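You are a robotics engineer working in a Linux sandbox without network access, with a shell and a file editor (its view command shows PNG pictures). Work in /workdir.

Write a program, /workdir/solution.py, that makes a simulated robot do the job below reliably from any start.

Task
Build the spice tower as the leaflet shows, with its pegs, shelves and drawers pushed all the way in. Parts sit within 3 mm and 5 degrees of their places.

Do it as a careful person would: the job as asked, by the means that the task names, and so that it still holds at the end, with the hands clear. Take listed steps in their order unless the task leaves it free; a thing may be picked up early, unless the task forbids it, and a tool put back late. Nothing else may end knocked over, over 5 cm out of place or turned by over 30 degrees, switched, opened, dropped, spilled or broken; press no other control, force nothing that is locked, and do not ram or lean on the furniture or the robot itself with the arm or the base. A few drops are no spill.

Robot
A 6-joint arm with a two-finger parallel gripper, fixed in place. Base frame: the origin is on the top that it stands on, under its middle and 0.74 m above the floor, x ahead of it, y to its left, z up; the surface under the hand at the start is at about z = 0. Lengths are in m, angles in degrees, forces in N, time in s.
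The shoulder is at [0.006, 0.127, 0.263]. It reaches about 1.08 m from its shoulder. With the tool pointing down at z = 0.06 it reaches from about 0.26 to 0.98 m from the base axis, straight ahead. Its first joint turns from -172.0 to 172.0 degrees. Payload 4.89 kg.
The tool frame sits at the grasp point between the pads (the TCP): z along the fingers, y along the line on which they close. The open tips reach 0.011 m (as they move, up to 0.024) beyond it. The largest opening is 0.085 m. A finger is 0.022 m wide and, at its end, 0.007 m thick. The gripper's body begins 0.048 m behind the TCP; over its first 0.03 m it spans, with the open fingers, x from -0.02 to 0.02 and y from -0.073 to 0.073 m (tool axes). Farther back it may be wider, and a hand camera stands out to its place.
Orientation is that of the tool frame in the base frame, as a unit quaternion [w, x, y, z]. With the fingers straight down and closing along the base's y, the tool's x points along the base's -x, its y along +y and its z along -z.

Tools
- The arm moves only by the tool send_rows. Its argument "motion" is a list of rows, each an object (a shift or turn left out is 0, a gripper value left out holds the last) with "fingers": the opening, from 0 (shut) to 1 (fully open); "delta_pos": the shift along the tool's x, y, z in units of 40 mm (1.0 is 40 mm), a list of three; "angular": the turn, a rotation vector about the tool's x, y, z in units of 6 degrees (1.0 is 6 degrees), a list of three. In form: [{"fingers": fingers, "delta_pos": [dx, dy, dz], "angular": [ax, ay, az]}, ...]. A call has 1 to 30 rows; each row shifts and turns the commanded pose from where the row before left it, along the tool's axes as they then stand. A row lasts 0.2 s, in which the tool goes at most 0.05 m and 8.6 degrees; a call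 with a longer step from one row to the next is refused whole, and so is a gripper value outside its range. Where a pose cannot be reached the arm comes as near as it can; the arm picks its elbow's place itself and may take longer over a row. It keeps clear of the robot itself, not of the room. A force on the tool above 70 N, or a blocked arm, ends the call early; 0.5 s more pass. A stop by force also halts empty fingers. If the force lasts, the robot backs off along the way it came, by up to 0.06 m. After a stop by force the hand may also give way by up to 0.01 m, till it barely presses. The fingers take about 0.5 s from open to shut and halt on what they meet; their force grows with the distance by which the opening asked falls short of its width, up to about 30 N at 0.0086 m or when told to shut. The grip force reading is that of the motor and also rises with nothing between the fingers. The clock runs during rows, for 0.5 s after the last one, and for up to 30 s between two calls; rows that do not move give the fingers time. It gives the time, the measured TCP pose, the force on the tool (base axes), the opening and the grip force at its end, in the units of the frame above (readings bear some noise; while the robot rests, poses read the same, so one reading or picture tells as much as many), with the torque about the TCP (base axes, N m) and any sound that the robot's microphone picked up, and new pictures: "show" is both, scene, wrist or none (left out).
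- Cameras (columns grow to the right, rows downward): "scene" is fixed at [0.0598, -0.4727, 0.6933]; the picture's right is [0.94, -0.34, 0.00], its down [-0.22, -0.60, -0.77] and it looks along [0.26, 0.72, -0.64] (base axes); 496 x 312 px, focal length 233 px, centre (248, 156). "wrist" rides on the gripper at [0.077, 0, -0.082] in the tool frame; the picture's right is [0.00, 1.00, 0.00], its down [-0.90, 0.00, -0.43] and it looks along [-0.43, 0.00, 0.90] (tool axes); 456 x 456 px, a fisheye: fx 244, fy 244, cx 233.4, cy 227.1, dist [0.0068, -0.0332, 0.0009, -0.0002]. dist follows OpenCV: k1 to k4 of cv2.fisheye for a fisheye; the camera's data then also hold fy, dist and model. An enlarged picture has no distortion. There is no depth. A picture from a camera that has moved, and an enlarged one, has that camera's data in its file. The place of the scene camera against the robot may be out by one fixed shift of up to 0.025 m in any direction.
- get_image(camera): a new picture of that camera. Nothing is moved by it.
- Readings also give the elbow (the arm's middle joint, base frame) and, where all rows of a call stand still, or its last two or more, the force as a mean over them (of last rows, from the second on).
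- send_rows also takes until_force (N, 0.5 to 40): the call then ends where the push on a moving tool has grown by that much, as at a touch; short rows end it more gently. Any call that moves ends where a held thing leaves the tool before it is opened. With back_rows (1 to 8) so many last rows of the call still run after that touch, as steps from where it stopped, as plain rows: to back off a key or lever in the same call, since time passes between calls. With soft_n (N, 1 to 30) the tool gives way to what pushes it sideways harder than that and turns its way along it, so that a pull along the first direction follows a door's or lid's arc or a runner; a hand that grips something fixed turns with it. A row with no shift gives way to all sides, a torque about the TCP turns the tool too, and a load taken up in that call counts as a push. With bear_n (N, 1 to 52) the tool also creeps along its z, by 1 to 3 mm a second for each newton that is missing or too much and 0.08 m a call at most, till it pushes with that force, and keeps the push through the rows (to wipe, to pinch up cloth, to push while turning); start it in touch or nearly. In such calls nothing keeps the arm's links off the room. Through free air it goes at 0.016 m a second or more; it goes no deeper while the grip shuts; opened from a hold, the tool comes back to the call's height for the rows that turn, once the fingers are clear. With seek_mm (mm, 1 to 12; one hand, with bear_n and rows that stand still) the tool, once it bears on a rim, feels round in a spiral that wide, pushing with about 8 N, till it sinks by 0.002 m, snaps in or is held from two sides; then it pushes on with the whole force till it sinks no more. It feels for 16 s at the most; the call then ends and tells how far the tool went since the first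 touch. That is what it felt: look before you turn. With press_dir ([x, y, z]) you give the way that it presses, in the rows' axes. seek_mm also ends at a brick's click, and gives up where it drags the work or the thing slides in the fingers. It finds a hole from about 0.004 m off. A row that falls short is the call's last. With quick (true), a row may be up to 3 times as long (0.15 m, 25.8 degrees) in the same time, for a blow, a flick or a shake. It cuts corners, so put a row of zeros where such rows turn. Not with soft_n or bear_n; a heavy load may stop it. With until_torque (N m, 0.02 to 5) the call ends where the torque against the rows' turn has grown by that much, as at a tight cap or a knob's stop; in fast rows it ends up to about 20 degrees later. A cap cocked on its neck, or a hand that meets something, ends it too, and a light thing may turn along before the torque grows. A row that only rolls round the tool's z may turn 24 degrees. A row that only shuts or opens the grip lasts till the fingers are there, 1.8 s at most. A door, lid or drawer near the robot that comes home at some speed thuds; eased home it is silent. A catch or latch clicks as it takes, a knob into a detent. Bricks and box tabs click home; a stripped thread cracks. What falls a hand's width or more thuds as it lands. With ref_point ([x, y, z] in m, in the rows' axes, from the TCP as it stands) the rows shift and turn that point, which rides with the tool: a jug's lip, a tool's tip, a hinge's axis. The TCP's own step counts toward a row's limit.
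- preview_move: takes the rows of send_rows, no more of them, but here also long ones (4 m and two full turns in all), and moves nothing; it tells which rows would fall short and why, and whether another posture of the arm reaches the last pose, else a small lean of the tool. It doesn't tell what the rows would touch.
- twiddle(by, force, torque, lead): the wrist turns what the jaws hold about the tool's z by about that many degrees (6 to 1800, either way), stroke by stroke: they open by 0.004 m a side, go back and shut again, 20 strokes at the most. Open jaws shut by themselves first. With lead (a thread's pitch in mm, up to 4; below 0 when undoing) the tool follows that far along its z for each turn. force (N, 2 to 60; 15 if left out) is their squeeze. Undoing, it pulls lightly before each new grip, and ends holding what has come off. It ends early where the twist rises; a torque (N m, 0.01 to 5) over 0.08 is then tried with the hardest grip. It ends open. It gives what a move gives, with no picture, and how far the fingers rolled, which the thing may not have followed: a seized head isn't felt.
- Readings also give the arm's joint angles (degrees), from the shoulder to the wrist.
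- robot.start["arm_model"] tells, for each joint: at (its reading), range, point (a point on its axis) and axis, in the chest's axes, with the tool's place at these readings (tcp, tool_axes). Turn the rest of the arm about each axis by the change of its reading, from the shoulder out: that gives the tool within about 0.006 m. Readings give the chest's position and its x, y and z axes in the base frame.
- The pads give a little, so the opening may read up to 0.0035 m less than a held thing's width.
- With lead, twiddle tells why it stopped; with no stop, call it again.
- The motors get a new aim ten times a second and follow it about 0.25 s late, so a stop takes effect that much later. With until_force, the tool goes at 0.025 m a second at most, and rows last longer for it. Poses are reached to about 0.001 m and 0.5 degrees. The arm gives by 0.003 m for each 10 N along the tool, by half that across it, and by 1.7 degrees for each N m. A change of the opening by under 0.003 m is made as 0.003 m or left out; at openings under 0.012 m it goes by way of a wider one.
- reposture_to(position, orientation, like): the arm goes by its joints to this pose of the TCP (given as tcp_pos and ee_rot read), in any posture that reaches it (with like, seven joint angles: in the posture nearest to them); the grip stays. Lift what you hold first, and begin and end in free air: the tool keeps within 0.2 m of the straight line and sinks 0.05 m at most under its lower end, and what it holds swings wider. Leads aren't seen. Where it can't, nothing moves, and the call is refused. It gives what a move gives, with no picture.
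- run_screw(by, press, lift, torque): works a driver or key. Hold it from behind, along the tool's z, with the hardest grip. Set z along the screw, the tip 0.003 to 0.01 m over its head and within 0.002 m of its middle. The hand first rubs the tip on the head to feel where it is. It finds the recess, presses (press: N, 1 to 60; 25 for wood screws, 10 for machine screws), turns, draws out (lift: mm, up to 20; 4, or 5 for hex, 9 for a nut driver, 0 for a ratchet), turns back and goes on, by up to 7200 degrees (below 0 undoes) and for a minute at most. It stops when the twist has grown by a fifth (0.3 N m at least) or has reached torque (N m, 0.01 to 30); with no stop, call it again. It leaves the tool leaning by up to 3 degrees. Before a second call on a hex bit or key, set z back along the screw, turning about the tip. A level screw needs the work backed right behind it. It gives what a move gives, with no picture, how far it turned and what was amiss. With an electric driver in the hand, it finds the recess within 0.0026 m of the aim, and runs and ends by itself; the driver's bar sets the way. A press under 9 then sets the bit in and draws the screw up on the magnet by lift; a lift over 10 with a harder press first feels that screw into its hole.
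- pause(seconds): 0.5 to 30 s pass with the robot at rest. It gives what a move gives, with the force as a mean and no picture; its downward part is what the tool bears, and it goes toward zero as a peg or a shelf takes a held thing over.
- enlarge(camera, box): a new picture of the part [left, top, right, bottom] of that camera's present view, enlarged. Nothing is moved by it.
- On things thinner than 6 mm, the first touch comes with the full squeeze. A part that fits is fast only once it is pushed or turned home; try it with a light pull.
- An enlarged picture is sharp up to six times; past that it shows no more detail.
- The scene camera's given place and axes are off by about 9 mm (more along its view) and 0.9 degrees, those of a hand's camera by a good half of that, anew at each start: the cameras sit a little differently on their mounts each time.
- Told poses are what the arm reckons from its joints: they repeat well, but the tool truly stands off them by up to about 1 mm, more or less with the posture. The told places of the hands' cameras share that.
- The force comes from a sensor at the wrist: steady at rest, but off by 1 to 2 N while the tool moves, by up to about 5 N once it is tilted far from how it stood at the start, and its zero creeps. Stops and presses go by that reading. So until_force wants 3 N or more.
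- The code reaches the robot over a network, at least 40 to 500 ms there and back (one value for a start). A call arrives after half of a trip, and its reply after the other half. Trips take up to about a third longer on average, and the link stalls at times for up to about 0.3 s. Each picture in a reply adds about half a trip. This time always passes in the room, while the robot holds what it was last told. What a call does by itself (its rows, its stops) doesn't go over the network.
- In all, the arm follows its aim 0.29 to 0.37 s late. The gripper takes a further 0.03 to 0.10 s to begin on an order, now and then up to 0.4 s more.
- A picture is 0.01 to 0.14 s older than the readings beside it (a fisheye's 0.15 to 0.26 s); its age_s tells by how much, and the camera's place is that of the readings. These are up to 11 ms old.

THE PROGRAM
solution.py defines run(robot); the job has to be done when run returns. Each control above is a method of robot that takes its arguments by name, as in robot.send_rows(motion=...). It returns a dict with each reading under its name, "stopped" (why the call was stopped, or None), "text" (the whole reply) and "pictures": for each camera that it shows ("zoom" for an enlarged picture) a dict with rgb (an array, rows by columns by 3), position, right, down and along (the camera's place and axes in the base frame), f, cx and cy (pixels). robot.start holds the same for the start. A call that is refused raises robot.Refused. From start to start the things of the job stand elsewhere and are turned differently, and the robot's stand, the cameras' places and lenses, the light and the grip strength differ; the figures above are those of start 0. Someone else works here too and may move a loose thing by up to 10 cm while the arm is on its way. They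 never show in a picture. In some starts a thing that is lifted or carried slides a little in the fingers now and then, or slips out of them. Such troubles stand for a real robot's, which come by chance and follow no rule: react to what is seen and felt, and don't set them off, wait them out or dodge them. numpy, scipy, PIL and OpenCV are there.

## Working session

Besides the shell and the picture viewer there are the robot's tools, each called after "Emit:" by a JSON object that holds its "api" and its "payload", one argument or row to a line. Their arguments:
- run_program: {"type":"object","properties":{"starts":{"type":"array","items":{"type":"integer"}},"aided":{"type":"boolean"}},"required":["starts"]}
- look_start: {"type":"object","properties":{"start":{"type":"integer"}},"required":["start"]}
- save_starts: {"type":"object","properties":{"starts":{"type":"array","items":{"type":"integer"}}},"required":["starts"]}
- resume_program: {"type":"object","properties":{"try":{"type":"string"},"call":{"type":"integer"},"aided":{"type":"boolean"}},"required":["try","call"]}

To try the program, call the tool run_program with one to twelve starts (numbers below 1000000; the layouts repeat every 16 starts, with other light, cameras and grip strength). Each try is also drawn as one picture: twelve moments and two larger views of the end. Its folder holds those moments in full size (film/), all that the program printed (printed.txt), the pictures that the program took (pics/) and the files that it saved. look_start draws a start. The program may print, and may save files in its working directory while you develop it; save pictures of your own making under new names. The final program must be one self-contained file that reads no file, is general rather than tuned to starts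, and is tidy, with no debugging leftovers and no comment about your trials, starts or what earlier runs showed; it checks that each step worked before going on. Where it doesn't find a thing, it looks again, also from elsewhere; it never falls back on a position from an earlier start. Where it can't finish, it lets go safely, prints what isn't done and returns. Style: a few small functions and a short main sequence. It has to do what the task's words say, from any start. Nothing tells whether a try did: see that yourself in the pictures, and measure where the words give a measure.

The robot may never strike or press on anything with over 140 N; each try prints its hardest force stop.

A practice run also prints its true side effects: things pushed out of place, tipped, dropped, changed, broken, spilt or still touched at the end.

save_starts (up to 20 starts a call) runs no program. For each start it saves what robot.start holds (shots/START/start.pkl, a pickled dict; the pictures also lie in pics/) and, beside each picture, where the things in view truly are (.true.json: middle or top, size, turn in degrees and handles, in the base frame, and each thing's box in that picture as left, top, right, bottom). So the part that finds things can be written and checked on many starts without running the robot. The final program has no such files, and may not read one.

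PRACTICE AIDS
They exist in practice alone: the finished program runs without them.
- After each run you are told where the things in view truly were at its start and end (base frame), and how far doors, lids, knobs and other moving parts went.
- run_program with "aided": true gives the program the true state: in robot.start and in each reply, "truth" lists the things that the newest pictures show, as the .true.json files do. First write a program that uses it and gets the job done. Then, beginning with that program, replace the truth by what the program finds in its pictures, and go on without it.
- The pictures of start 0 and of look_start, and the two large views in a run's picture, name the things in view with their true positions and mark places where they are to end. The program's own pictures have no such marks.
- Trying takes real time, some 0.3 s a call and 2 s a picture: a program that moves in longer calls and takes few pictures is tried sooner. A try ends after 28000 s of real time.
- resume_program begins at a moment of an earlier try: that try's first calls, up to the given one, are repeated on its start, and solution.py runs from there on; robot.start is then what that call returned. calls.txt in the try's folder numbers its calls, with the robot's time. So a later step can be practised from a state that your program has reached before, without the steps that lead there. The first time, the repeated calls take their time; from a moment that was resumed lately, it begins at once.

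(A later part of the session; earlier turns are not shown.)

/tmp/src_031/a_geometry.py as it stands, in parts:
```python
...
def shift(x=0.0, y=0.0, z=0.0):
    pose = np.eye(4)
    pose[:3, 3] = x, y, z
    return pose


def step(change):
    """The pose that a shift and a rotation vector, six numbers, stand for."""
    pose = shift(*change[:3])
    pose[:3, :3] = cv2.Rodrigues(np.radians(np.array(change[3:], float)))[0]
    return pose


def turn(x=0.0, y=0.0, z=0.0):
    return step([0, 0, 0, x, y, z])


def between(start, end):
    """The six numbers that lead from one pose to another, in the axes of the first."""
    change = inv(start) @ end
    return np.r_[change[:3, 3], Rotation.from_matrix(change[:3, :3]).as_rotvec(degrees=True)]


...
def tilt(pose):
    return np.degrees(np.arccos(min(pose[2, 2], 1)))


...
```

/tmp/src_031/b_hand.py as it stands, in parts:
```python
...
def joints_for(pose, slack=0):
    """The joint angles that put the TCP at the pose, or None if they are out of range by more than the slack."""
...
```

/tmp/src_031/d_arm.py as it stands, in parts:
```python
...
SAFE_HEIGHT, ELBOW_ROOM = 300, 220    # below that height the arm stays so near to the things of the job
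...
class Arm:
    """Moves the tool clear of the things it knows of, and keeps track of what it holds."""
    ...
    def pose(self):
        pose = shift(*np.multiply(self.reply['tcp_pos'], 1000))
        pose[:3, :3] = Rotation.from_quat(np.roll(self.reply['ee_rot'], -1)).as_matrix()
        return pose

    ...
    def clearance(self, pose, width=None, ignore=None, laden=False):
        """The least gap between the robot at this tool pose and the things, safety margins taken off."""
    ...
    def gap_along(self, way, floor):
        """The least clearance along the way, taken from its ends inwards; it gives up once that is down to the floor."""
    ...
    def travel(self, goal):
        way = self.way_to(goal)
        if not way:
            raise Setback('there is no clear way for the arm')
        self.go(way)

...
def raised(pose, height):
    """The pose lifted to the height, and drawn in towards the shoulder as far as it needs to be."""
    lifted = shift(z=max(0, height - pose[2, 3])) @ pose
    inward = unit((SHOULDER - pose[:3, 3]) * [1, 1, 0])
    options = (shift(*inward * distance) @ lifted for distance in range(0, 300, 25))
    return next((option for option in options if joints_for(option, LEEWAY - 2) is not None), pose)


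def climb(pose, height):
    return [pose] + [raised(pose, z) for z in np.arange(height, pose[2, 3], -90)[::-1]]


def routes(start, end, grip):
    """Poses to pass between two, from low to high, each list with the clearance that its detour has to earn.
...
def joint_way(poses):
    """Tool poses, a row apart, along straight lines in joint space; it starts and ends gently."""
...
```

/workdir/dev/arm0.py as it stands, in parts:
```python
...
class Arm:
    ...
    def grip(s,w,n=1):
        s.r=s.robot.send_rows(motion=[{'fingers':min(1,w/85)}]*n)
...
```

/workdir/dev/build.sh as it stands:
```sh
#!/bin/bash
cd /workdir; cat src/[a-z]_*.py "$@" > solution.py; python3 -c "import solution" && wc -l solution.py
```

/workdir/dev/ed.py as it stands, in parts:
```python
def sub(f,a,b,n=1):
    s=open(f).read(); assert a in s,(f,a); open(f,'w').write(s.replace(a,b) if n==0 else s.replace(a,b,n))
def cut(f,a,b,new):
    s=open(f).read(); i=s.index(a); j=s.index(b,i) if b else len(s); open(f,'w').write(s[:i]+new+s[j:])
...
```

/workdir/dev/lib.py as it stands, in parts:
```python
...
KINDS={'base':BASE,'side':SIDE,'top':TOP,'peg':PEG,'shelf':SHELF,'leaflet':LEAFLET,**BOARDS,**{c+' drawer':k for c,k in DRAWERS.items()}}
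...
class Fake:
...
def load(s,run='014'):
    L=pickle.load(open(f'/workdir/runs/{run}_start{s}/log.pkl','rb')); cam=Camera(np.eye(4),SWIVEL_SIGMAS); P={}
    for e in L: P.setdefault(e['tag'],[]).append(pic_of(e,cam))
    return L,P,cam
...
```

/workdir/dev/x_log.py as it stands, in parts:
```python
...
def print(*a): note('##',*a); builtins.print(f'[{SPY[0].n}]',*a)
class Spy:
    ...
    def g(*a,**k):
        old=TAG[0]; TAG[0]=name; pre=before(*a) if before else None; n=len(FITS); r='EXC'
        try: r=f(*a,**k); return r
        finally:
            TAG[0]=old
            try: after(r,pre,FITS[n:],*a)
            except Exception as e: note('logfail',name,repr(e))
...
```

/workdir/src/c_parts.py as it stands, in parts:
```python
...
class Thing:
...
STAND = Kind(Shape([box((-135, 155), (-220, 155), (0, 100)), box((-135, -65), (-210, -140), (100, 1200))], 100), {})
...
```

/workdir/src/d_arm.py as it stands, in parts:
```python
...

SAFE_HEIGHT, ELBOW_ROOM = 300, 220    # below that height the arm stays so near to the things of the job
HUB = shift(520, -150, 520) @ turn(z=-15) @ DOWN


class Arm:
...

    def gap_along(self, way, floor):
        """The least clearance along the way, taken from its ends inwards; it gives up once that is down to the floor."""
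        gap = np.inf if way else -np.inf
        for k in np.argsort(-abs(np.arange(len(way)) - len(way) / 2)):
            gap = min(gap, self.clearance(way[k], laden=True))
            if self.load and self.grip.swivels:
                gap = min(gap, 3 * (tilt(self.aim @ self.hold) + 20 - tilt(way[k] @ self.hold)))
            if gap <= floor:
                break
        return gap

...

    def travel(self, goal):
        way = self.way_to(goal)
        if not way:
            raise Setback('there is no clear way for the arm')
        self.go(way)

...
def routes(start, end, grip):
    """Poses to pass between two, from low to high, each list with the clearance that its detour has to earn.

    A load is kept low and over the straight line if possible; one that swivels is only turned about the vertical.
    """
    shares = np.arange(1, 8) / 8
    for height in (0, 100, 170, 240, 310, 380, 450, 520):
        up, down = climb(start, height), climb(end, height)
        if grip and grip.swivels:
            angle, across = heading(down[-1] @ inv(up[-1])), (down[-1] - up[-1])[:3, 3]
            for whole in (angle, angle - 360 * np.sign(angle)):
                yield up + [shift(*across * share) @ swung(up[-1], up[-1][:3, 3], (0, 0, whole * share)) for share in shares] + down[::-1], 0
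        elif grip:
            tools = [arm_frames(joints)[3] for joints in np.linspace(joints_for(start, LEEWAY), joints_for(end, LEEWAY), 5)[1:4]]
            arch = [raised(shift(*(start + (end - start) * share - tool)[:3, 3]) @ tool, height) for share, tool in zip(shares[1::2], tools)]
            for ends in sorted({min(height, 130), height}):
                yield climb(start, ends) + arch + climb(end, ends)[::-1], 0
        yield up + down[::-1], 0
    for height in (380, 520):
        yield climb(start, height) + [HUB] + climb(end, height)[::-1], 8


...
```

```bash
cd /workdir && cat src/f_eyes.py; cat dev/t10.py; cat dev/x_log.py; cat dev/snap.py
```

```text
# ---------------------------------------------------------------- looking

ALL_ROUND = range(0, 360, 20)
SURE, PLAIN, FAINT = 0.32, 0.2, 0.11    # the rating of a thing that is found; the support for one that is measured, or just there


class Eyes:
    """Takes the wrist camera to things, finds them and measures them."""

    def __init__(self, arm):
        data = arm.reply['pictures']['wrist']
        told = shift(*np.multiply(data['position'], 1000))
        told[:3, :3] = Rotation.from_matrix(np.c_[data['right'], data['down'], data['along']]).as_matrix()
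        self.arm, self.camera = arm, Camera(inv(arm.pose) @ told, SWIVEL_SIGMAS)
        self.first = Picture(data, self.camera, arm.pose, arm.width)

    def picture(self, points=None):
        """The whole view, or the part of it that has these points, enlarged."""
        arm, size = self.arm, len(self.first.tones)
        if points is None:
            data = arm.robot.get_image(camera='wrist')['pictures']['wrist']
        else:
            pixels = self.first.pixels(apply(self.first.tool @ inv(arm.pose), points)).clip(0, size)
            distance = norm(apply(inv(arm.pose @ LENS), points), axis=1).mean()
            half = min(max(np.ptp(pixels, axis=0).max() / 2 + 10, 50 * self.first.focal / distance), 160)
            middle = ((pixels.min(0) + pixels.max(0)) / 2).clip(half, size - half)
            data = arm.robot.enlarge(camera='wrist', box=[int(v) for v in np.r_[middle - half, middle + half]])['pictures']['zoom']
        return Picture(data, self.camera, arm.pose, arm.width)

    def in_the_way(self, *but):
        held = [(self.arm.load.kind.shape, self.arm.pose @ self.arm.hold)] if self.arm.load not in (None, *but) else []
        return scenery(self.arm.known(*but)) + held

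    def go_to_see(self, target, distance, slants, yaws, earlier):
        """Takes the camera to the nearest free place with a new view of the target. False if there is none."""
        arm, now = self.arm, joints_for(self.arm.aim, 30)
        options = []
        for (rank, slant), yaw in itertools.product(enumerate(slants), yaws):
            lens = shift(*target) @ turn(z=yaw) @ turn(y=-slant) @ DOWN @ shift(z=-distance) @ turn(y=-12)
            joints = joints_for(lens @ inv(LENS))
            fresh = all(unit(lens[:3, 3] - target) @ unit(picture.eye - target) < 0.86 for picture in earlier)
            if joints is not None and fresh:
                options.append((abs(joints - now).max() + 70 * rank, lens))
        for _, lens in sorted(options, key=lambda option: option[0]):
            hidden = any(shape.hides(apply(inv(pose), [target]), apply(inv(pose), lens[:3, 3]), 3)[0]
                         for shape, pose in scenery(arm.known()) if not encloses(shape, pose, target))
            tool = lens @ inv(LENS)
            if not hidden and arm.clearance(tool, laden=True) > 15 and (way := arm.way_to(tool)):
                arm.go(way)
                return True
        return False

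    def views(self, target, radius, distance, count=2, slants=(25, 12, 40, 55), yaws=ALL_ROUND):
        """Pictures of all within the radius of the target, from different sides."""
        pictures = []
        while len(pictures) < count and any(self.go_to_see(target, distance + more, slants, yaws, pictures) for more in (0, 80, 160)):
            across = np.array([self.arm.pose[:3, 1], np.cross(self.arm.pose[:3, 1], unit(target - apply(self.arm.pose, LENS[:3, 3])))])
            pictures.append(self.picture(target + radius * np.vstack([across, -across])))
        return pictures

    def wide_views(self, spot):
        return self.views(spot * [1, 1, 0], 215, 380, slants=(12, 25, 40))

    def leads(self, thing, spot, pictures):
        """The likeliest places for the thing in wide views of the spot."""
        matches = recognise(thing.kind, pictures, spot, 200, self.arm.known()) if pictures else []
        return [apply(pose, thing.kind.shape.middle) for _, pose in apart(thing.kind.shape, matches)[:3]]

    def spot(self, thing, place, reach=45):
        """Looks for a lost thing from close by. True if it lies within reach of this place."""
        radius = thing.kind.shape.radius
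        yaws = heading(thing.pose) + 90 + np.arange(-60, 61, 20) if thing.kind is LEAFLET else ALL_ROUND
        pictures = self.views(place, radius + reach, radius + 170, yaws=yaws)
        matches = recognise(thing.kind, pictures, place, reach, self.arm.known()) if pictures else []
        if matches and matches[0][0] > SURE:
            shape, pose = thing.kind.shape, matches[0][1]
            floor = min(thing.kind.floors[:2], key=lambda height: abs(height - shape.foot(pose)))
            thing.pose, thing.lost = shape.set_on(pose, max(shape.foot(pose), floor - 0.5)), False
            for other in self.arm.known(thing):
                other.lost = other.name not in BOARDS and other.kind is not STAND and collide(shape, thing.pose, other.kind.shape, other.pose)
        return not thing.lost

    def find(self, thing):
        """Measures the thing where it was last; if it is gone, searches around there and then all over the work."""
        last = thing.middle.clip(max=(np.inf, np.inf, thing.kind.shape.radius / 2))
        thing.lost = True
        if self.spot(thing, last, 65):
            return
        for spot in [last] + [other.middle for other in self.arm.things if other.kind in (BASE, *BOARDS.values())]:
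            if any(self.spot(thing, place) for place in self.leads(thing, spot, self.wide_views(spot))):
                return
        for base in [other for other in self.arm.known() if other.kind is BASE]:
            if any(self.spot(thing, apply(base.pose @ turn(z=yaw), (85, 0, 10)), 75) for yaw in range(0, 360, 90)):
                return
        self.arm.mistrust(last, 250)
        raise Setback(f'the {thing.name} is nowhere to be seen', 3)

    def find_front(self, base):
        """Turns the base's frame so that the label is at its front."""
        faces, reds = [base.pose, base.pose @ turn(z=180)], []
        for face in faces:
            yaws = heading(face) + 90 + np.array([0, -25, 25])
            pictures = self.views(apply(face, [0, -57, 13]), 70, 230, 1, (55, 42, 30), yaws)
            middle, ends = ([(picture.colours(apply(face, box(xs, (-58,), (8, 13, 18)))) @ HUES)[:, 2].mean() for picture in pictures]
                            for xs in (tuple(range(-22, 23, 4)), (-50, -42, -34, 34, 42, 50)))
            reds.append(middle[0] - ends[0] if pictures else -0.06)
        if abs(reds[0] - reds[1]) < 0.03:
            raise Setback('the label of the base cannot be made out')
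        base.pose = levelled(faces[np.argmin(reds)])

    def confirm(self, thing):
        """Checks from where the hand stands that the thing has not been moved, and measures it anew."""
        shape = thing.kind.shape
        picture = self.picture(apply(thing.pose, shape.corners))
        doubt = doubt_at_rest(shape, thing.pose, 1.5, 1.5, 0.7, 0.7, 0.7, 1.5)
        match = fit(shape, thing.pose, doubt, [picture], self.in_the_way(thing))
        if match.support < FAINT:
            thing.lost = True
            raise Setback(f'the {thing.name} is not where it was')
        thing.pose = match.pose

    def measure_hold(self):
        """Measures how the load sits in the fingers; it may have slid down or swivelled. False if it cannot be made out."""
        arm, shape = self.arm, self.arm.load.kind.shape
        picture = self.picture(apply(arm.pose @ arm.hold, shape.corners))
        pads = inv(arm.hold) @ shift(z=fingertips(arm.width) - 8)
        down = np.r_[pads[:3, :3] @ (arm.pose[2, :3] * (1, 0, 1)), 0, 0, 0]
        loose = min(shape.radius / 60, 1)    # small things have no leverage to turn in the fingers
        doubts = [doubt_about(pads, play, 0.5, play, *loose ** 2 * np.array([cocked, swivel, cocked]) + 0.1) + np.outer(down, down) * slide ** 2
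                  for play, slide, swivel, cocked in ((0.6, 0, 1.5, 0.8), (0.6, 8, 1, 0.8), (1, 0, 3, 3), (1, 0, 7, 1), (4, 6, 9, 2))]
        guesses = [arm.pose @ arm.hold @ pads @ turn(y=angle) @ inv(pads) for angle in (range(-45, 46, 15) if arm.grip.swivels else [0])]
        match = max((fit_plainest(shape, guess, doubts, [picture], self.in_the_way(arm.load)) for guess in guesses),
                    key=lambda match: match.support)
        seen = match.support > (0.07 if arm.load.kind is PEG else PLAIN)
        if seen:
            arm.hold = inv(arm.pose) @ match.pose
        return seen

    def measure_tower(self, tower, picture=None, spreads=(1, 5)):
        """Measures where the tower stands, as seen from where the hand is now. False if it cannot be made out."""
        shape, guess = assembly(tower.done).shape, levelled(tower.base.pose)
        picture = picture or self.picture(apply(guess, shape.corners))
        others = self.in_the_way(tower.base, *list(tower.parts)[:tower.done])
        doubts = [np.diag(np.square([spread, spread, 0.3, 0.1, 0.1, spread / 2]))
                  + doubt_about(inv(guess) @ picture.tool, *ARM_SIGMAS) for spread in spreads]
        match = fit_plainest(shape, guess, doubts, [picture], others)
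        if match.support > PLAIN + 0.05:
            tower.stand_at(match.pose)
        return match.support > PLAIN + 0.05

    def find_tower(self, tower):
        """Finds the tower as a whole; it may have been pushed about."""
        was, members = tower.base.pose, (tower.base, *tower.parts)
        whole = Thing('tower', assembly(tower.done), was)
        for member in members:
            member.lost = True
        self.find(whole)
        for member in members:
            member.lost = False
        tower.stand_at(min((levelled(whole.pose @ turn(z=yaw)) for yaw in BOTH), key=lambda pose: norm(between(was, pose)[3:])))

    def inspect(self, tower, thing):
        """Measures how a part sits in the tower."""
        kind, way = thing.kind, unit(np.array(thing.kind.entry, float))
        if way[1]:
            yaws = heading(tower.base.pose) + 90 + np.arange(-40, 41, 20)
            pictures = self.views(apply(thing.pose, kind.shape.middle * (0, 0, 1) - 50 * way), 110, 270, 2, (55, 45, 65, 35), yaws)
        else:
            pictures = self.views(thing.middle, 110, 270)
        if not pictures:
            raise Setback(f'there is no view of the {thing.name}')
        stands = []
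        for picture in pictures:
            if not self.measure_tower(tower, picture):
                tower.base.lost = True
                raise Setback('the tower is not where it was')
            stands.append(tower.base.pose)
        for picture, stand in zip(pictures, stands):
            picture.tool = tower.base.pose @ inv(stand) @ picture.tool
        doubts = [np.diag(np.square([*0.7 + spread * abs(way), 1, 1, 1])) for spread in (2, 8)]
        match = fit_plainest(kind.shape, thing.pose, doubts, pictures, self.in_the_way(thing))
        if match.support < (FAINT + PLAIN) / 2:
            del tower.parts[thing]
            thing.lost = True
            raise Setback(f'the {thing.name} is not in its place')
        thing.pose = match.pose
        tower.add(thing)
"t10.py n_random steps layout... : dry run of the whole plan incl. regrips, with random drops at these steps (e.g. 0,1,4)"
exec(open('/workdir/dev/lib.py').read())
import os
np.set_printoptions(precision=0,suppress=True,linewidth=200)
def settle(kind,pose):
    lie=max(kind.lies[:1 if kind is TOP and pose[2,2]>0 else 99],key=lambda l:l[2,:3]@pose[2,:3]); R=(pose@inv(lie))
    return shift(*apply(pose,kind.shape.middle)[:2],0)@turn(z=heading(R))@lying(kind.shape,lie,24 if kind is SIDE and kind.shape.foot(pose)>23 else 8*(kind.shape.foot(pose)>7.5))
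def ways_ok(arm,t,g,goal):
    "is there a way to the grip and from there to the goal pose of the thing"
    arm.aim=HUB; arm.load=None; r=''
    arm.reply=dict(arm.reply,grip_width=g.opening/1000)
    if not arm.way_to(t.pose@g.pose@shift(z=-60)): r+='!to'
    arm.reply=dict(arm.reply,grip_width=g.width/1000)
    arm.aim=lifting(t,t.pose,g)[-1]@g.pose; arm.load,arm.grip,arm.hold=t,g,inv(g.pose)
    if not arm.way_to(goal@g.pose): r+='!from'
    arm.load=None
    if r: t.tries+=[(g,t.pose)]*2
    return r
def chain(arm,loose,seat):
    out=[]
    for _ in range(7):
        t,fitting,g=choose_part(arm,loose,seat)
        if g:
            r=ways_ok(arm,t,g,short_of(t.kind,seat,norm(t.kind.entry)+40)); out.append(f'G{t.kind.grips.index(g)}'+r)
            if r: continue
            return t,out
        for t in loose:
            p=regrip_plan(arm,t,takers(arm,t),fitting)
            if p:
                r=ways_ok(arm,t,p[0],lifting(t,p[1],p[0])[-1]); out.append(f'r{t.kind.grips.index(p[0])}'+r)
                if not r: t.pose=settle(t.kind,p[1])
                break
        else:
            t=loose[0]; p=shove_plan(arm,t)
            if not p: break
            d=(p[1]-p[0])[:3,3]; t.pose=shift(*unit(d)*(norm(d)-8))@t.pose; out.append('S')
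    return loose[0],out+['NONE']
def setup(l):
    arm=Arm(Fake(l)); T=layout(l); T.sort(key=lambda t:t.name!='panel board'); arm.things+=T; g={t.name:t for t in T}
    home=g['leaflet'].pose
    for d in (0,80,-80,100,-100,140,-140,180,-180):
        if not hinders(arm,g['leaflet'],home@shift(y=20*(d!=0))@shift(d)): break
    g['leaflet'].pose=home@shift(d); b=g['base']; f=f'/tmp/site{l}.pkl'
    if not os.path.exists(f): pickle.dump(b.pose if workable(arm,b.pose,3) else choose_site(arm,b)[1],open(f,'wb'))
    b.pose=pickle.load(open(f,'rb'))
    return arm,T,g
if __name__=='__main__' and len(sys.argv)>3:
  steps=[int(x) for x in sys.argv[2].split(',')]
  for l in map(int,sys.argv[3:]):
    rng=np.random.default_rng(l)
    arm,T,g=setup(l); t0=time.time(); left=list(T); out=[]; extra=[]
    site=g['base'].pose; stage=staged(arm, arm.things + [Thing('tower', assembly(3), site)])
    for t in T*3:
        fitting = [grip for name, _, place in PLAN[3:] if name == t.name for grip in fitting_grips(stage, t, site @ place)]
        if fitting and not any(taking_grips(stage, t, t.pose, fitting if t.kind is PEG else t.kind.grips)):
            p=regrip_plan(stage,t,takers(arm,t),fitting); out.append(f"e-{t.name[:2]}{p and t.kind.grips.index(p[0])}")
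            if p: t.pose=settle(t.kind,p[1])
    for n,(name,kind,place) in enumerate(PLAN):
        seat=g['base'].pose@place; loose=[t for t in left if t.name==name]
        for k in range(int(sys.argv[1]) if n in steps else 0):
            t=loose[0]; keep=t.pose
            for _ in range(200):
                li=rng.integers(len(kind.lies)) if kind is not SIDE else 2+rng.integers(2); f=rng.uniform(0,.9); xy=keep[:2,3]*(1-f)+f*seat[:2,3]+rng.normal(0,35,2)
                t.pose=shift(*xy)@turn(z=rng.uniform(0,360))@lying(kind.shape,kind.lies[li],0)
                if os.environ.get('MOVE'):
                    li=0; t.pose=keep; xy=t.middle[:2]+turn(z=rng.uniform(0,360))[:2,0]*rng.uniform(30,100)
                    if inland(arm,xy)<-45: continue
                    t.pose=shift(*xy)@turn(z=heading(keep))@lying(kind.shape,kind.lies[0],0)
                onb=any((b.kind.shape.distance(apply(inv(b.pose)@t.pose,kind.shape.points))<0).any() for b in T if b.name in BOARDS)
                t.pose=shift(z=8*onb)@t.pose
                if free_space(arm,replace(t,name='x') if 0 else t,shift(z=.5)@t.pose)>0.5: break
            p0=t.pose; t1=time.time(); d=norm(xy-site[:2,3]); extra.append(f'{name[:2]}{li}@{d:.0f}:'+''.join(chain(arm,[t],seat)[1])+(f'({time.time()-t1:.0f}s)' if time.time()-t1>8 else ''))
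            if 'NONE' in extra[-1]: cv2.imwrite(f'/tmp/fail_{l}_{n}_{k}.png',plan_view(T,site[:3,3],[(kind.shape,p0,(0,0,255)),(kind.shape,t.pose,(0,200,0)),(FORECOURT,site,(255,0,255))])); pickle.dump([(u.name,p0 if u is t else u.pose,u is t) for u in T],open(f'/tmp/fail_{l}_{n}_{k}.pkl','wb'))
            t.pose=keep; t.tries.clear()
        t,c=chain(arm,loose,seat); out.append(name[:2]+':'+''.join(c)); left.remove(t); t.pose=seat
    print(l,*out,round(time.time()-t0),*(['\n   ']+extra if extra else []),flush=True)


import pickle, sys, time, builtins
np.set_printoptions(precision=1,suppress=True,linewidth=200)
LOG=[]; TXT=[]; TAG=['']; SPY=[None]
NAMES={'spice tower base':'base','grooved side':'side','tower top':'top','locking peg':'peg','sliding shelf':'shelf','green spice drawer':'green drawer','yellow spice drawer':'yellow drawer','blue spice drawer':'blue drawer','spice tower leaflet':'leaflet','tower drawer board':'drawer board','tower panel board':'panel board'}
def note(*a):
    s=SPY[0]; TXT.append(f"[{s.n} p{len(LOG)-1} t{s.last['time']:.0f}] "+' '.join(f'{x:.2f}' if isinstance(x,(float,np.floating)) else str(x) for x in a))
def print(*a): note('##',*a); builtins.print(f'[{SPY[0].n}]',*a)
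class Spy:
    "records pictures (and truth, when aided)"
    def __init__(s,robot): s.r=robot; s.start=robot.start; s.Refused=robot.Refused; s.last=robot.start; s.truth=robot.start.get('truth'); s.arm=None; s.n=0
    def __getattr__(s,n):
        def call(**k):
            r=getattr(s.r,n)(**k); s.n+=1
            if 'tcp_pos' in r:
                s.last=r
                if r['stopped'] or r.get('sound'): note('   stop',(r['stopped'] or '')[:60],r.get('sound'))
                for l in r['text'].split('\n'):
                    if 'leant' in l or 'out of reach' in l: note('## text',l[:150])
                if 'until_force' in k and TAG[0]=='ease': EASE.append(r)
            if n in('get_image','enlarge'):
                s.truth=r.get('truth'); a=s.arm; pic=dict(list(r['pictures'].values())[0]); pic['rgb']=cv2.imencode('.png',pic['rgb'])[1]
                LOG.append(dict(tag=TAG[0],pic=pic,T=a.pose,aim=a.aim,w=a.width,truth=s.truth,load=a.load and a.load.name,hold=a.hold,things=[(t.name,t.pose,t.lost) for t in a.things],time=s.last['time'],lens=JOB[0].eyes.camera.lens,done=JOB[0].tower and JOB[0].tower.done))
            return r
        return call
JOB=[None]; EASE=[]; FITS=[]; RATES=[]
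def vs(name,kind,pose):
    c=[t for t in SPY[0].truth or [] if NAMES.get(t['name'])==name]
    if not c: return '(no truth)'
    m=apply(pose,kind.shape.middle); t=min(c,key=lambda t:norm(np.array(t['centre'])*1000-m))
    return f"err{m-np.array(t['centre'])*1000} tilt {np.degrees(np.arccos(np.clip(pose[2,2],-1,1))):.1f}/{t['tilt']}"
def wrap(owner,name,after,before=None):
    f=owner[name] if isinstance(owner,dict) else getattr(owner,name)
    def g(*a,**k):
        old=TAG[0]; TAG[0]=name; pre=before(*a) if before else None; n=len(FITS); r='EXC'
        try: r=f(*a,**k); return r
        finally:
            TAG[0]=old
            try: after(r,pre,FITS[n:],*a)
            except Exception as e: note('logfail',name,repr(e))
    if isinstance(owner,dict): owner[name]=g
    else: setattr(owner,name,g)
_fit=fit
def fit(*a): m=_fit(*a); FITS.append(round(100*float(m.support))+round(m.seen,2)); return m
_recognise=recognise
def recognise(*a): r=_recognise(*a); RATES.append([round(float(x),2) for x,_ in r[:1]]); return r
G=globals()
wrap(Eyes,'spot',lambda r,p,F,e,t,pl,*a:note(' spot',t.name,r,RATES[-1],pl.round(),vs(t.name,t.kind,t.pose) if r else ''))
wrap(Eyes,'find_front',lambda r,p,F,e,t:note(' front',heading(t.pose),[u['yaw'] for u in SPY[0].truth or [] if NAMES.get(u['name'])=='base']))
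wrap(Eyes,'confirm',lambda r,p,F,e,t:note(' confirm',t.name,F,between(p,t.pose),vs(t.name,t.kind,t.pose)),lambda e,t:t.pose)
wrap(Eyes,'measure_hold',lambda r,p,F,e:note(' hold',F,between(shift(),e.arm.hold@e.arm.grip.pose),vs(e.arm.load.name,e.arm.load.kind,e.arm.pose@e.arm.hold)))
wrap(Eyes,'measure_tower',lambda r,p,F,e,t,*a:note(' tower',F,between(p,t.base.pose),vs('base',BASE,t.base.pose)),lambda e,t,*a:t.base.pose)
wrap(Eyes,'find_tower',lambda r,p,F,e,t:note('## find_tower',between(p,t.base.pose)),lambda e,t:t.base.pose)
wrap(Eyes,'inspect',lambda r,p,F,e,t,u:note(' inspect',u.name,F[-2:],u in t.parts and between(PLAN[[k for k,v in JOB[0].fitted.items() if v is u][0]][2],t.parts[u]),vs(u.name,u.kind,u.pose)))
wrap(G,'ease',lambda r,p,F,arm,poses,*a:note(' ease',r,'off',between(arm.aim,arm.pose),'F',*[(np.array(x['contact_force'])-p[1])@arm.aim[:3,:3] for x in EASE[p[0]:]]),lambda arm,*a:(len(EASE),arm.force))
for n in ('take',): wrap(G,n,lambda *a:None,lambda arm,e,t,g:note('take',t.name,t.kind.grips.index(g)))
for n in ('lay_down','insert','push_home'): wrap(G,n,lambda r,p,F,arm,*a:note(' done w',arm.width),lambda *a,n=n:note(n))
wrap(Job,'discover',lambda r,p,F,j,n,k,*a:note(' discover',n,RATES[-1],r!='EXC' and vs(n,k,r.pose)))
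wrap(G,'calibrate_on_base',lambda r,p,F,c,P,b:note(' calib',len(P),r[1],between(shift(),c.lens@inv(LENS@turn(z=90))),vs('base',BASE,r[0])))
wrap(G,'calibrate_on_pads',lambda r,p,F,c,P:note(' pads',F,np.array(c.gains)*100,between(shift(),c.lens@inv(LENS@turn(z=90)))))
wrap(Job,'fit_part',lambda *a:None,lambda j,n:note('STEP',n,PLAN[n][0],'cpu',time.process_time()))
import io,base64
ALLKINDS=[BASE,SIDE,TOP,PEG,SHELF,LEAFLET,STAND,*DRAWERS.values(),*BOARDS.values(),*PACKED_BOARDS.values()]
def snapshot(j):
    T=j.arm.things; ix=lambda t:T.index(t) if t in T else None
    return dict(things=[(t.name,ALLKINDS.index(t.kind),t.pose,t.lost) for t in T],base=ix(j.tower.base),parts=[(ix(t),p) for t,p in j.tower.parts.items()],
        fitted={n:ix(t) for n,t in j.fitted.items()},done=j.tower.done,leaflet=ix(j.leaflet),home=j.leaflet_home,lens=j.eyes.camera.lens,gains=j.eyes.camera.gains,aim=j.arm.aim)
def restore(j,d):
    T=j.arm.things=[Thing(n,ALLKINDS[k],p,l) for n,k,p,l in d['things']]; j.tower=Tower(T[d['base']]); j.tower.parts={T[i]:p for i,p in d['parts']}
    j.tower.done=d['done']; j.fitted={n:T[i] for n,i in d['fitted'].items()}; j.leaflet=T[d['leaflet']]; j.leaflet_home=d['home']; j.eyes.camera.lens=d['lens']; j.eyes.camera.sigmas=ARM_SIGMAS; j.eyes.camera.gains=d.get('gains',(1,1,1)); j.arm.aim=d['aim']
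SNAPS=[]; COUNT=[0]; STATE=[None]
_persist=Job.persist
def persist(j,action,*a,**k):
    COUNT[0]+=1
    if STATE[0] and COUNT[0]<STATE[0][1]: return
    if j.tower and not j.arm.load: SNAPS.append((SPY[0].n,COUNT[0],action.__name__+str([getattr(x,'name',x) for x in a]),snapshot(j)))
    return _persist(j,action,*a,**k)
Job.persist=persist
_init=Job.__init__
def init(s,robot):
    if STATE[0]:
        robot.n=STATE[0][0]+1; robot.last=robot.start=robot.r.send_rows(motion=[{}],show='wrist'); robot.truth=robot.start.get('truth')
    _init(s,robot); JOB[0]=s; robot.arm=s.arm
    if STATE[0]: restore(s,STATE[0][3])
Job.__init__=init
_run=run
def run(robot):
    SPY[0]=Spy(robot)
    try: _run(SPY[0])
    except Exception as e:
        import traceback; note(traceback.format_exc()); builtins.print(traceback.format_exc(limit=-2))
    note('END cpu',time.process_time()); pickle.dump(LOG,open('log.pkl','wb')); pickle.dump(SNAPS,open('snaps.pkl','wb')); open('log.txt','w').write('\n'.join(TXT)+'\n')
"exec after lib: job_at(run, label) -> Job restored from a snapshot"
exec(open('/workdir/dev/lib.py').read())
ALLKINDS=[BASE,SIDE,TOP,PEG,SHELF,LEAFLET,STAND,*DRAWERS.values(),*BOARDS.values(),*PACKED_BOARDS.values()]
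def job_at(run,label):
    S=pickle.load(open(f'/workdir/runs/{run}/snaps.pkl','rb')); d=[s for s in S if s[2].replace("'",'').startswith(label)][0][3]
    j=Job(Fake(int(run.split('start')[1])%16))
    T=j.arm.things=[Thing(n,ALLKINDS[k],p,l) for n,k,p,l in d['things']]; j.tower=Tower(T[d['base']]); j.tower.parts={T[i]:p for i,p in d['parts']}
    j.tower.done=d['done']; j.fitted={n:T[i] for n,i in d['fitted'].items()}; j.leaflet=T[d['leaflet']]; j.arm.aim=d['aim']
    return j
```

```bash
cd /workdir && cat dev/ed.py && python3 - <<'EOF'
exec(open('dev/ed.py').read())
cut(D,'    def gap_along(self, way, floor):','    def travel(self, goal):','''    def leeway(self, pose):
        """The clearance of the robot with its load. A load that swivels also has to stay about as upright as it is."""
        gap = self.clearance(pose, laden=True)
        if self.load and self.grip.swivels:
            gap = min(gap, 3 * (tilt(self.aim @ self.hold) + 20 - tilt(pose @ self.hold)))
        return gap

    def risk(self, way, ends, limit=np.inf):
        """How much too near the way comes to things, summed up till it passes the limit.

        The ends, each a pose with its clearance, may be tight; away from them more and more room is asked for.
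        """
        least, risk = min(0, *(gap - 3 for _, gap in ends)), 0 if way else np.inf
        for k in np.argsort(-abs(np.arange(len(way)) - len(way) / 2)):
            wanted = min(ROOMY, *(gap - 3 + norm(between(end, way[k])) / 2 for end, gap in ends))
            gap = self.leeway(way[k])
            if least < gap < 22:    # so near, a thing could stand between two rows
                gap = min(gap, *(self.leeway(way[k] @ step(between(way[k], way[j]) / 3)) for j in (k - 1, k + 1) if 0 <= j < len(way)))
            risk += max(wanted - gap, 0) ** 2 if gap > least else np.inf
            if risk >= limit:
                break
        return risk

    def way_out(self, pose):
        """The pose, or one a little way off, from which the tool can best be raised."""
        ends = [(pose, self.clearance(pose, laden=True))]
        moves = [(0, 0, 0), (0, 0, -60), (0, 0, -130), *[turn(z=yaw)[:3, 0] * far - (0, 0, 10) for far in (25, 70) for yaw in range(0, 360, 45)]]
        return min((pose @ shift(*move) for move in moves), key=lambda out: max(self.risk(joint_way([pose, *climb(out, 380)]), ends), 200))

    def way_to(self, goal):
        """A short, low way to the goal that is well clear of everything, else the safest; None if there is none."""
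        ends = [(pose, self.clearance(pose, laden=True)) for pose in (self.aim, goal)]
        best, lowest = None, np.inf
        for out in (np.copy, self.way_out) if all(np.isfinite(gap) for _, gap in ends) else ():
            for knots in routes(out(self.aim), out(goal), self.load and self.grip):
                way = joint_way([self.aim, *knots, goal])
                toll = len(way) * (12 if self.load else 4)
                risk = self.risk(way, ends, lowest - toll)
                if risk + toll < lowest:
                    best, lowest = way, risk + toll
                    if risk < 40:
                        return way
            if lowest < 900:
                break
        return best

''')
sub(D,"SAFE_HEIGHT, ELBOW_ROOM = 300, 220    # below that height the arm stays so near to the things of the job\n","SAFE_HEIGHT, ELBOW_ROOM = 300, 220    # below that height the arm stays so near to the things of the job\nROOMY = 28                            # the clearance that is kept on the way\n")
sub(D,'''    """Poses to pass between two, from low to high, each list with the clearance that its detour has to earn.''','''    """Lists of poses to pass between two, from low to high.''')
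sub(D,"for share in shares] + down[::-1], 0","for share in shares] + down[::-1]")
sub(D,"climb(end, ends)[::-1], 0","climb(end, ends)[::-1]")
sub(D,"        yield up + down[::-1], 0","        yield up + down[::-1]")
sub(D,"climb(end, height)[::-1], 8","climb(end, height)[::-1]")
EOF
grep -n "gap_along\|leeway" -r src dev/*.py | head; dev/build.sh; cat dev/lib.py | head -60
```

```text
def sub(f,a,b,n=1):
    s=open(f).read(); assert a in s,(f,a); open(f,'w').write(s.replace(a,b) if n==0 else s.replace(a,b,n))
def cut(f,a,b,new):
    s=open(f).read(); i=s.index(a); j=s.index(b,i) if b else len(s); open(f,'w').write(s[:i]+new+s[j:])
A,B,C,D,E,F,G,H,I=sorted(__import__('glob').glob('/workdir/src/[a-i]_*.py'))
src/d_arm.py:94:    def leeway(self, pose):
src/d_arm.py:109:            gap = self.leeway(way[k])
src/d_arm.py:111:                gap = min(gap, *(self.leeway(way[k] @ step(between(way[k], way[j]) / 3)) for j in (k - 1, k + 1) if 0 <= j < len(way)))
1843 solution.py
import glob,pickle,sys,time,json
def _load(g):
    for f in sorted(glob.glob('/workdir/src/[a-z]_*.py')):
        exec(compile(open(f).read(),f,'exec'),g)
_load(globals())
np.set_printoptions(precision=2,suppress=True,linewidth=170)
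def tile(ims,cols,path='/workdir/view/a.png'):
    h=max(i.shape[0] for i in ims); w=max(i.shape[1] for i in ims)
    M=np.zeros((h*((len(ims)+cols-1)//cols),w*cols,3),np.uint8)
    for k,i in enumerate(ims): M[k//cols*h:k//cols*h+i.shape[0],k%cols*w:k%cols*w+i.shape[1]]=i
    cv2.imwrite(path,M[...,::-1])
exec(open('/workdir/dev/truth.py').read())
KINDS={'base':BASE,'side':SIDE,'top':TOP,'peg':PEG,'shelf':SHELF,'leaflet':LEAFLET,**BOARDS,**{c+' drawer':k for c,k in DRAWERS.items()}}
def survey_dir(l): return f'/workdir/runs/010_start{l}' if l<4 else f'/workdir/runs/011_start{l+16}'
def layout(l):
    T=[Thing(n,KINDS.get(n,DRAWER),p) for n,p in pickle.load(open(survey_dir(l)+'/things.pkl','rb'))]
    T=[t for t in T if t.name!='leaflet']+[t for t in T if t.name=='leaflet'][:1]
    for t in T:
        if t.name=='peg' and t.pose[2,3]<-1: t.pose=shift(z=9)@t.pose@turn(x=90)@shift(z=-9)
    if l==3: [t for t in T if 'yellow' in t.name][0].pose=shift(856,-589,4)@turn(z=-29)
    return T
def why(arm,pose,width,ignore=None):
    q=joints_for(pose)
    if q is None:
        R=JOINT_RANGES.copy(); JOINT_RANGES[:]=[-999,999]; q=joints_for(pose); JOINT_RANGES[:]=R
        return f'ik{None if q is None else [(i+1,round(v)) for i,v in enumerate(q) if not R[i,0]<=v<=R[i,1]]}'
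    g=arm.clearance(pose,width,ignore)
    if g>0: return ''
    T=arm.things; out=[]; H=globals()['SAFE_HEIGHT']; globals()['SAFE_HEIGHT']=-1e4
    for t in [None]+T:
        if t is ignore and t: continue
        arm.things=[t] if t else []
        h=arm.clearance(pose,width)
        if h<=0: out.append(f"{t.name if t else 'table'}{h:.0f}")
        if h<=0 and not t: break
    arm.things=T; globals()['SAFE_HEIGHT']=H
    return ','.join(out) or f'zone{g:.0f}' 
def why_take(arm,t,pose,k):
    tool=pose@k.pose
    for i,(p,w) in enumerate([(tool,k.width),(shift(z=25)@tool,k.width)]+[(tool@shift(z=-b),k.opening) for b in (0,30,60)]):
        r=why(arm,p,w,t)
        if r: return f'{i}:{r}'
    return 'ok' 
def survey_log(l): return pickle.load(open(survey_dir(l)+'/log.pkl','rb'))
class Fake:
    def __init__(s,l): s.start=pickle.load(open(f'/workdir/shots/{l}/start.pkl','rb'))
def pic_of(e,cam):
    p=Picture(e['pic'],cam,e['T'],e['w']); p.rgb=e['pic']['rgb']; return p
def overlay(p,items,others=(),sc=1.0,colour=(0,255,255)):
    im=cv2.resize(p.rgb,None,fx=sc,fy=sc,interpolation=cv2.INTER_CUBIC); im=(255*(im/255)**0.7).astype(np.uint8)
    for k,(shape,pose) in enumerate(items):
        for q in Outline(shape,pose,p,[*others,*items[:k],*items[k+1:]]).pixels*sc:
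            if sc>1.2: cv2.circle(im,tuple(q.astype(int)),1,colour,-1)
            else: im[int(q[1]),int(q[0])]=colour
    return im
def perr(shape,a,b,sym=()):
    "middle error in world, rotation error deg (min over symmetries)"
    d=apply(a,shape.middle)-apply(b,shape.middle)
    r=min((between(b@S,a)[3:] for S in (np.eye(4),*sym)),key=norm)
    return np.r_[d,r]
```

```bash
cd /workdir && cat > dev/t40.py <<'EOF'
"compare the route planners on the logged picture poses"
exec(open('/workdir/dev/lib.py').read())
OLD=dict(globals()); exec(open('/tmp/src_031/d_arm.py').read(),OLD)
ALLK={**KINDS,'stand':STAND}
def fine(arm,a,way):
    P=[a]+list(way); out=[]
    for p,q in zip(P,P[1:]):
        for s in (.33,.66,1):
            x=p@step(between(p,q)*s)
            if min(norm(between(a,x)),norm(between(way[-1],x)))>60: out.append(arm.clearance(x,laden=True))
    return min(out,default=50)
for run in sys.argv[1:]:
    L=pickle.load(open(f'/workdir/runs/{run}/log.pkl','rb')); l=int(run.split('start')[1])%16
    tot=np.zeros((2,3)); out=[]
    for i,(a,b) in enumerate(zip(L,L[1:])):
        if i<25 or norm(between(a['aim'],b['aim']))<90 or a['load']!=b['load'] and not b['load']: continue
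        if b['load'] and a['load']!=b['load']: continue
        r=[]
        for k,C in enumerate((OLD['Arm'],Arm)):
            arm=C(Fake(l)); arm.things=[Thing(n,ALLK[n],p,lo) for n,p,lo in b['things']]; arm.aim=a['aim']; arm.reply=dict(arm.reply,grip_width=b['w']/1000)
            if a['load']:
                arm.load=min((t for t in arm.things if t.name==a['load']),key=lambda t:norm(t.pose[:3,3]-(a['T']@a['hold'])[:3,3])); arm.hold=a['hold']
                arm.grip=min(arm.load.kind.grips,key=lambda g:norm(between(g.pose,inv(arm.hold))))
            t0=time.process_time(); w=arm.way_to(b['aim']); dt=time.process_time()-t0
            r.append((len(w),round(fine(arm,a['aim'],w)),round(dt,1)) if w else (0,-99,round(dt,1))); tot[k]+=r[-1]
        if min(r[0][1],r[1][1])<18 or r[1][2]>2: out.append(f"{i}{'L' if a['load'] else ''}:{r[0]}->{r[1]}".replace(' ',''))
    print(run,tot[:,0],tot[:,2].round(),*out,flush=True)
EOF
(python3 dev/t40.py 031_start66 031_start67 031_start64 031_start9 > /tmp/a.txt 2>&1 &) ; python3 dev/t40.py 031_start71 031_start59 031_start68 031_start69; sleep 20; cat /tmp/a.txt
```

```text
031_start71 [1430. 1434.] [10. 13.] 80L:(16,13,0.3)->(17,40,0.4) 89L:(37,13,0.6)->(41,49,0.9) 155L:(32,7,0.2)->(33,44,0.7)
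031_start59 [1432. 1447.] [10. 89.] 74L:(37,7,0.7)->(41,50,1.3) 80:(12,12,0.0)->(13,13,2.3) 83L:(14,7,0.2)->(17,12,4.2) 102L:(47,14,0.6)->(48,13,7.1) 112L:(23,10,0.3)->(26,11,5.2) 117:(8,9,0.0)->(8,9,2.5) 128L:(41,7,0.6)->(38,9,4.5) 130L:(41,7,0.5)->(35,6,4.3) 136L:(41,7,0.6)->(35,5,4.8) 138L:(41,7,0.5)->(35,6,4.6) 144L:(39,10,0.6)->(37,9,4.4) 146L:(39,10,0.4)->(37,10,4.1) 152L:(40,10,0.6)->(37,9,5.0) 157:(8,9,0.0)->(11,10,2.5) 158:(11,50,0.0)->(28,16,0.7) 162L:(25,8,0.5)->(25,9,4.3) 167:(8,9,0.0)->(8,9,2.2) 178L:(39,2,0.5)->(38,2,4.6) 185:(7,9,0.0)->(7,9,2.2) 187:(36,17,0.4)->(22,17,0.6) 190L:(22,4,0.3)->(21,7,3.3) 195:(8,9,0.0)->(8,9,2.1) 199:(11,50,0.0)->(29,15,0.7) 201:(11,50,0.0)->(14,23,2.4)
031_start68 [1020.  974.] [ 8. 11.] 54L:(16,11,0.2)->(17,40,0.5) 63L:(37,11,0.7)->(41,49,0.9) 93:(24,15,0.1)->(27,40,0.3) 130L:(29,11,0.2)->(31,44,0.6) 166:(14,14,0.1)->(19,25,0.4)
031_start69 [1241. 1254.] [ 6. 24.] 50:(47,14,0.5)->(38,23,0.6) 54:(32,14,0.4)->(29,23,0.4) 55:(47,14,0.5)->(38,13,0.6) 77:(14,14,0.0)->(16,29,0.2) 80L:(38,7,0.8)->(42,50,0.8) 86:(15,17,0.0)->(15,17,0.4) 89L:(20,17,0.3)->(19,17,0.9) 98L:(31,14,0.3)->(28,32,0.9) 123:(6,16,0.0)->(6,16,0.4) 133:(6,16,0.0)->(6,16,0.4) 138L:(26,18,0.4)->(26,19,4.3) 143:(6,16,0.0)->(6,16,0.4) 154L:(28,15,0.4)->(28,16,3.9) 159:(6,16,0.0)->(6,16,0.4) 169:(6,16,0.0)->(6,16,0.4) 170:(11,50,0.0)->(25,16,0.5) 172:(11,50,0.0)->(25,16,0.5)
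031_start66 [743. 769.] [2. 7.] 82:(18,-1,0.1)->(22,45,0.4) 102:(8,12,0.0)->(9,21,0.3) 106:(8,12,0.0)->(9,20,0.3) 110:(8,5,0.0)->(13,15,1.4) 114:(8,5,0.0)->(13,16,1.4)
031_start67 [1046. 1045.] [2. 6.] 83L:(28,-4,0.1)->(32,31,3.2)
031_start64 [879. 896.] [ 7. 10.] 77L:(37,9,0.6)->(40,49,1.0) 92:(18,13,0.1)->(20,50,0.3) 115L:(23,16,0.4)->(26,30,0.5)
031_start9 [2124. 1790.] [12. 18.] 64L:(24,15,0.1)->(26,49,0.4) 70L:(18,12,0.1)->(20,50,0.2) 147:(31,16,0.3)->(26,19,0.5) 187:(31,15,0.4)->(26,19,0.7) 189:(44,5,0.2)->(5,50,0.3) 219:(49,6,0.2)->(17,23,0.4) 221:(24,15,0.4)->(8,26,1.5) 225:(31,16,0.3)->(26,20,0.5) 245:(10,14,0.0)->(13,50,0.1) 267:(31,17,0.3)->(26,21,0.5)
```

```bash
cd /workdir && cat > /tmp/t.py <<'EOF'
exec(open('/workdir/dev/lib.py').read())
ALLK={**KINDS,'stand':STAND}
np.set_printoptions(precision=0)
for run,i in (('031_start69',170),('031_start59',158),('031_start59',130)):
    L=pickle.load(open(f'/workdir/runs/{run}/log.pkl','rb')); l=int(run.split('start')[1])%16
    a,b=L[i],L[i+1]
    arm=Arm(Fake(l)); arm.things=[Thing(n,ALLK[n],p,lo) for n,p,lo in b['things']]; arm.aim=a['aim']; arm.reply=dict(arm.reply,grip_width=b['w']/1000)
    w=joint_way([a['aim'],b['aim']]); print(a['tag'],b['tag'],arm.clearance(a['aim']),np.array([arm.clearance(p) for p in w]))
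    w=arm.way_to(b['aim']); print(np.array([arm.clearance(p) for p in w])); print(joints_for(a['aim'],9),joints_for(b['aim'],9))
    T=arm.things
    p=min(w,key=arm.clearance)
    for t in T:
        arm.things=[t]; H=SAFE_HEIGHT; SAFE_HEIGHT=-1e4; g=arm.clearance(p); SAFE_HEIGHT=H
        if g<30: print(t.name,g)
EOF
python3 /tmp/t.py
```

```text
inspect inspect 15.766986406176883 [16. 17. 17. 18. 19. 19. 20. 21. 22. 23. 24.]
[16. 16. 19. 26. 37. 49. 50. 50. 50. 50. 50. 50. 50. 50. 50. 50. 50. 50. 50. 50. 50. 38. 26. 24. 24.]
[-102.    8.  104.   87.   56. -130.] [-93. -22. 135. 133.  65. -50.]
stand 25.3771911795413
leaflet 15.766986406176883
inspect inspect 16.28777367347749 [16. 16. 17. 17. 17. 17. 17. 17. 17. 17. 17.]
[16. 16. 19. 27. 37. 47. 50. 50. 50. 50. 50. 50. 50. 50. 50. 50. 50. 50. 50. 50. 50. 50. 48. 35. 24. 17. 17. 17.]
[ -93.   19.   89.   84.   69. -141.] [-92.  -5. 119. 120.  69. -75.]
leaflet 16.28777367347749
measure_hold measure_hold 7.44987034085932 [  8.   9.  10.  13.  15.  17.  -1.  -7. -10. -10. -10. -11. -24. -28. -31. -20. -13. -11. -10.  -2.   2.   9.   3.  -1.  -2.  -1.  -0.   5.  15.  12.  10.]
[ 8. 11. 12. 12. 12. 13. 16. 19. 22. 26. 30. 34. 38. 43. 48. 50. 50. 50. 50. 50. 50. 50. 50. 50. 50. 50. 50. 50. 50. 50. 50. 50. 50. 50. 50. 50. 50. 50. 50. 50. 30. 10.]
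[-104.   15.  125.  131.   63. -109.] [-35.  50.  74. 100. 105. 149.]
stand 24.353139786024926
leaflet 8.068895043799259
```

```bash
cd /workdir && cat dev/r.sh; dev/r.sh 031_start59 360 445 190
```

```text
# r.sh run from to [width]
awk -v a=$2 -v b=$3 '{n=substr($1,2)+0; if(n>=a&&n<=b) print}' runs/$1/log.txt | sed 's/  */ /g; s/\.\([ ]\|\]\)/\1/g' | cut -c1-${4:-150}
[360 p123 t958] ease 1.89 off [ 0 -0 0 0 -0 -0] F [ 0.1 0 -1 ] [-0.2 -0.3 -1.2] [-1.1 -1 -6.2]
[362 p123 t963] done w 71.50
[366 p125 t971] spot shelf True [0.45] [ 587 -308 24] err[-0.6 0.5 -0.5] tilt 0.2/0
[366 p125 t971] take shelf 0
[369 p126 t980] confirm shelf [46.53] [-0.3 -0.2 0.1 0.2 0.1 -0.4] err[-0.4 0.1 -0.4] tilt 0.1/0
[371 p126 t986] ease 0.39 off [ 0.2 -0.1 -0.2 0.1 0.1 0.1] F [-0.3 -0.3 0.4]
[372 p127 t986] confirm shelf [42.52] [-0 -0.1 -0 -0 -0.1 -0.1] err[-0.2 0.1 -0.4] tilt 0.1/0
[375 p128 t991] hold [41.47, 41.47, 41.47, 41.47, 41.47] [ 0.4 0.1 0.2 -0.2 -1.3 -0.4] err[0.2 0.5 0.2] tilt 1.2/1
[375 p128 t991] insert
[378 p129 t1004] tower [28.17, 28.17] [ 0.6 -0.2 -0.5 0.2 -0.1 -0.1] err[-0.3 -0.6 -0.6] tilt 0.1/0
[379 p130 t1004] hold [16.47, 16.47, 16.47, 16.47, 16.47] [ 0.4 0.1 0.2 -0.2 -1.3 -0.4] err[-0.9 -0.4 0.3] tilt 0.2/0
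[379 p130 t1004] done w 68.10
[379 p130 t1004] ## Setback: the shelf does not sit right in the fingers.
[379 p130 t1004] lay_down
[382 p131 t1017] hold [2.4699999999999998, 13.47, 0.47, 39.47, 39.47] [-1.8 0.1 1.3 -0.2 10.8 -0.2] err[ 0.5 -0.6 -0.6] tilt 12.1/12
[386 p131 t1028] ease 1.08 off [-0.5 -0 -0.4 -0 -0.1 -0 ] F [ 0 -0.1 -0.6] [ 0.1 -0 -0.9] [-1.8 -0.6 -2.8]
[388 p131 t1032] done w 80.70
[388 p131 t1032] STEP 6 shelf cpu 164.03
[392 p133 t1040] spot shelf True [0.46] [ 587 -308 24] err[-0.5 -0.6 -0.6] tilt 0.1/0
[392 p133 t1040] take shelf 0
[395 p134 t1047] confirm shelf [46.53] [ 0.3 -0.1 0.2 0.3 0 0.1] err[-0.4 -0.3 -0.4] tilt 0.2/0
[397 p134 t1054] ease -0.29 off [-0 0.1 0.2 -0 0 -0 ] F [ 0.1 -0.2 -0.4]
[398 p135 t1054] confirm shelf [41.52] [-0.2 -0.2 -0.1 -0.1 -0.1 -0 ] err[-0.2 -0.5 -0.5] tilt 0.1/0
[401 p136 t1059] hold [42.47, 42.47, 42.47, 42.47, 42.47] [ 0.3 0 0.1 -0 -1 -0 ] err[-0.3 -0.6 -0.1] tilt 1.1/1
[401 p136 t1059] insert
[404 p137 t1071] tower [27.18, 26.18] [-0.5 -0.1 -0.1 -0 0 0 ] err[-0.4 -0.2 -0.7] tilt 0.1/0
[405 p138 t1071] hold [14.47, 8.47, 15.47, 14.47, 15.47] [ 0.3 0 0.1 -0 -1 -0 ] err[-0.4 0.3 2.6] tilt 0.2/4
[405 p138 t1071] done w 68.10
[405 p138 t1071] ## Setback: the shelf does not sit right in the fingers.
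[405 p138 t1071] lay_down
[408 p139 t1085] hold [3.4699999999999998, 12.47, 0.47, 37.47, 36.47] [-1.6 -0 1.2 0 10.1 0 ] err[-0.4 0.1 -0.4] tilt 11.2/11
[412 p139 t1096] ease 0.90 off [-0.4 0.1 -0.4 0.2 -0.2 0.1] F [-0.1 0.3 1 ] [-0.1 0.5 0.8] [-2.7 -0.1 -1.6]
[414 p139 t1100] done w 80.50
[414 p139 t1100] STEP 6 shelf cpu 169.41
[418 p141 t1108] spot shelf True [0.45] [ 586 -307 24] err[-0.1 -0.4 -0.5] tilt 0.2/0
[418 p141 t1108] take shelf 1
[421 p142 t1115] confirm shelf [46.61] [ 0.3 -0 0.2 0.4 -0 -0.1] err[-0 -0.1 -0.3] tilt 0.3/0
[423 p142 t1122] ease -0.10 off [-0.1 -0.1 0.1 -0.1 -0.1 -0 ] F [-0.5 1 -0.8]
[424 p143 t1122] confirm shelf [50.52] [-0.4 -0 -0 -0.2 -0 0 ] err[-0 -0.6 -0.3] tilt 0.1/0
[427 p144 t1127] hold [50.47, 50.47, 50.47, 50.47, 50.47] [ 0.4 0.1 0.1 0.1 -1.1 -0.5] err[-0.1 -0.2 0 ] tilt 1.5/2
[427 p144 t1127] insert
[430 p145 t1139] tower [42.11, 40.11] [-0.5 0.9 0.2 0 0 0 ] err[ 0.5 0.4 -0.5] tilt 0.0/0
[431 p146 t1139] hold [17.47, 17.47, 17.47, 17.47, 18.47] [ 0.4 0.1 0.1 0.1 -1.1 -0.5] err[-0.2 0.3 0.8] tilt 0.1/2
[431 p146 t1139] done w 68.10
[431 p146 t1139] ## Setback: the shelf does not sit right in the fingers.
[431 p146 t1139] lay_down
[434 p147 t1152] hold [49.47, 49.47, 49.47, 49.47, 49.47] [ 0.1 0.1 0.3 0.1 0.7 -0.4] err[-0.2 -0.5 -0.2] tilt 1.7/2
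[438 p147 t1162] ease 1.16 off [-0 -0 -0 -0 -0 -0] F [ 0.1 -0.4 0.4] [ 0.8 -0.2 0.2] [-1.5 -0.5 -2.2]
[440 p147 t1166] done w 80.50
[440 p147 t1166] STEP 6 shelf cpu 174.34
[444 p149 t1174] spot shelf True [0.45] [ 586 -308 24] err[ 0.1 0 -0.5] tilt 0.0/0
[444 p149 t1174] take shelf 1
```

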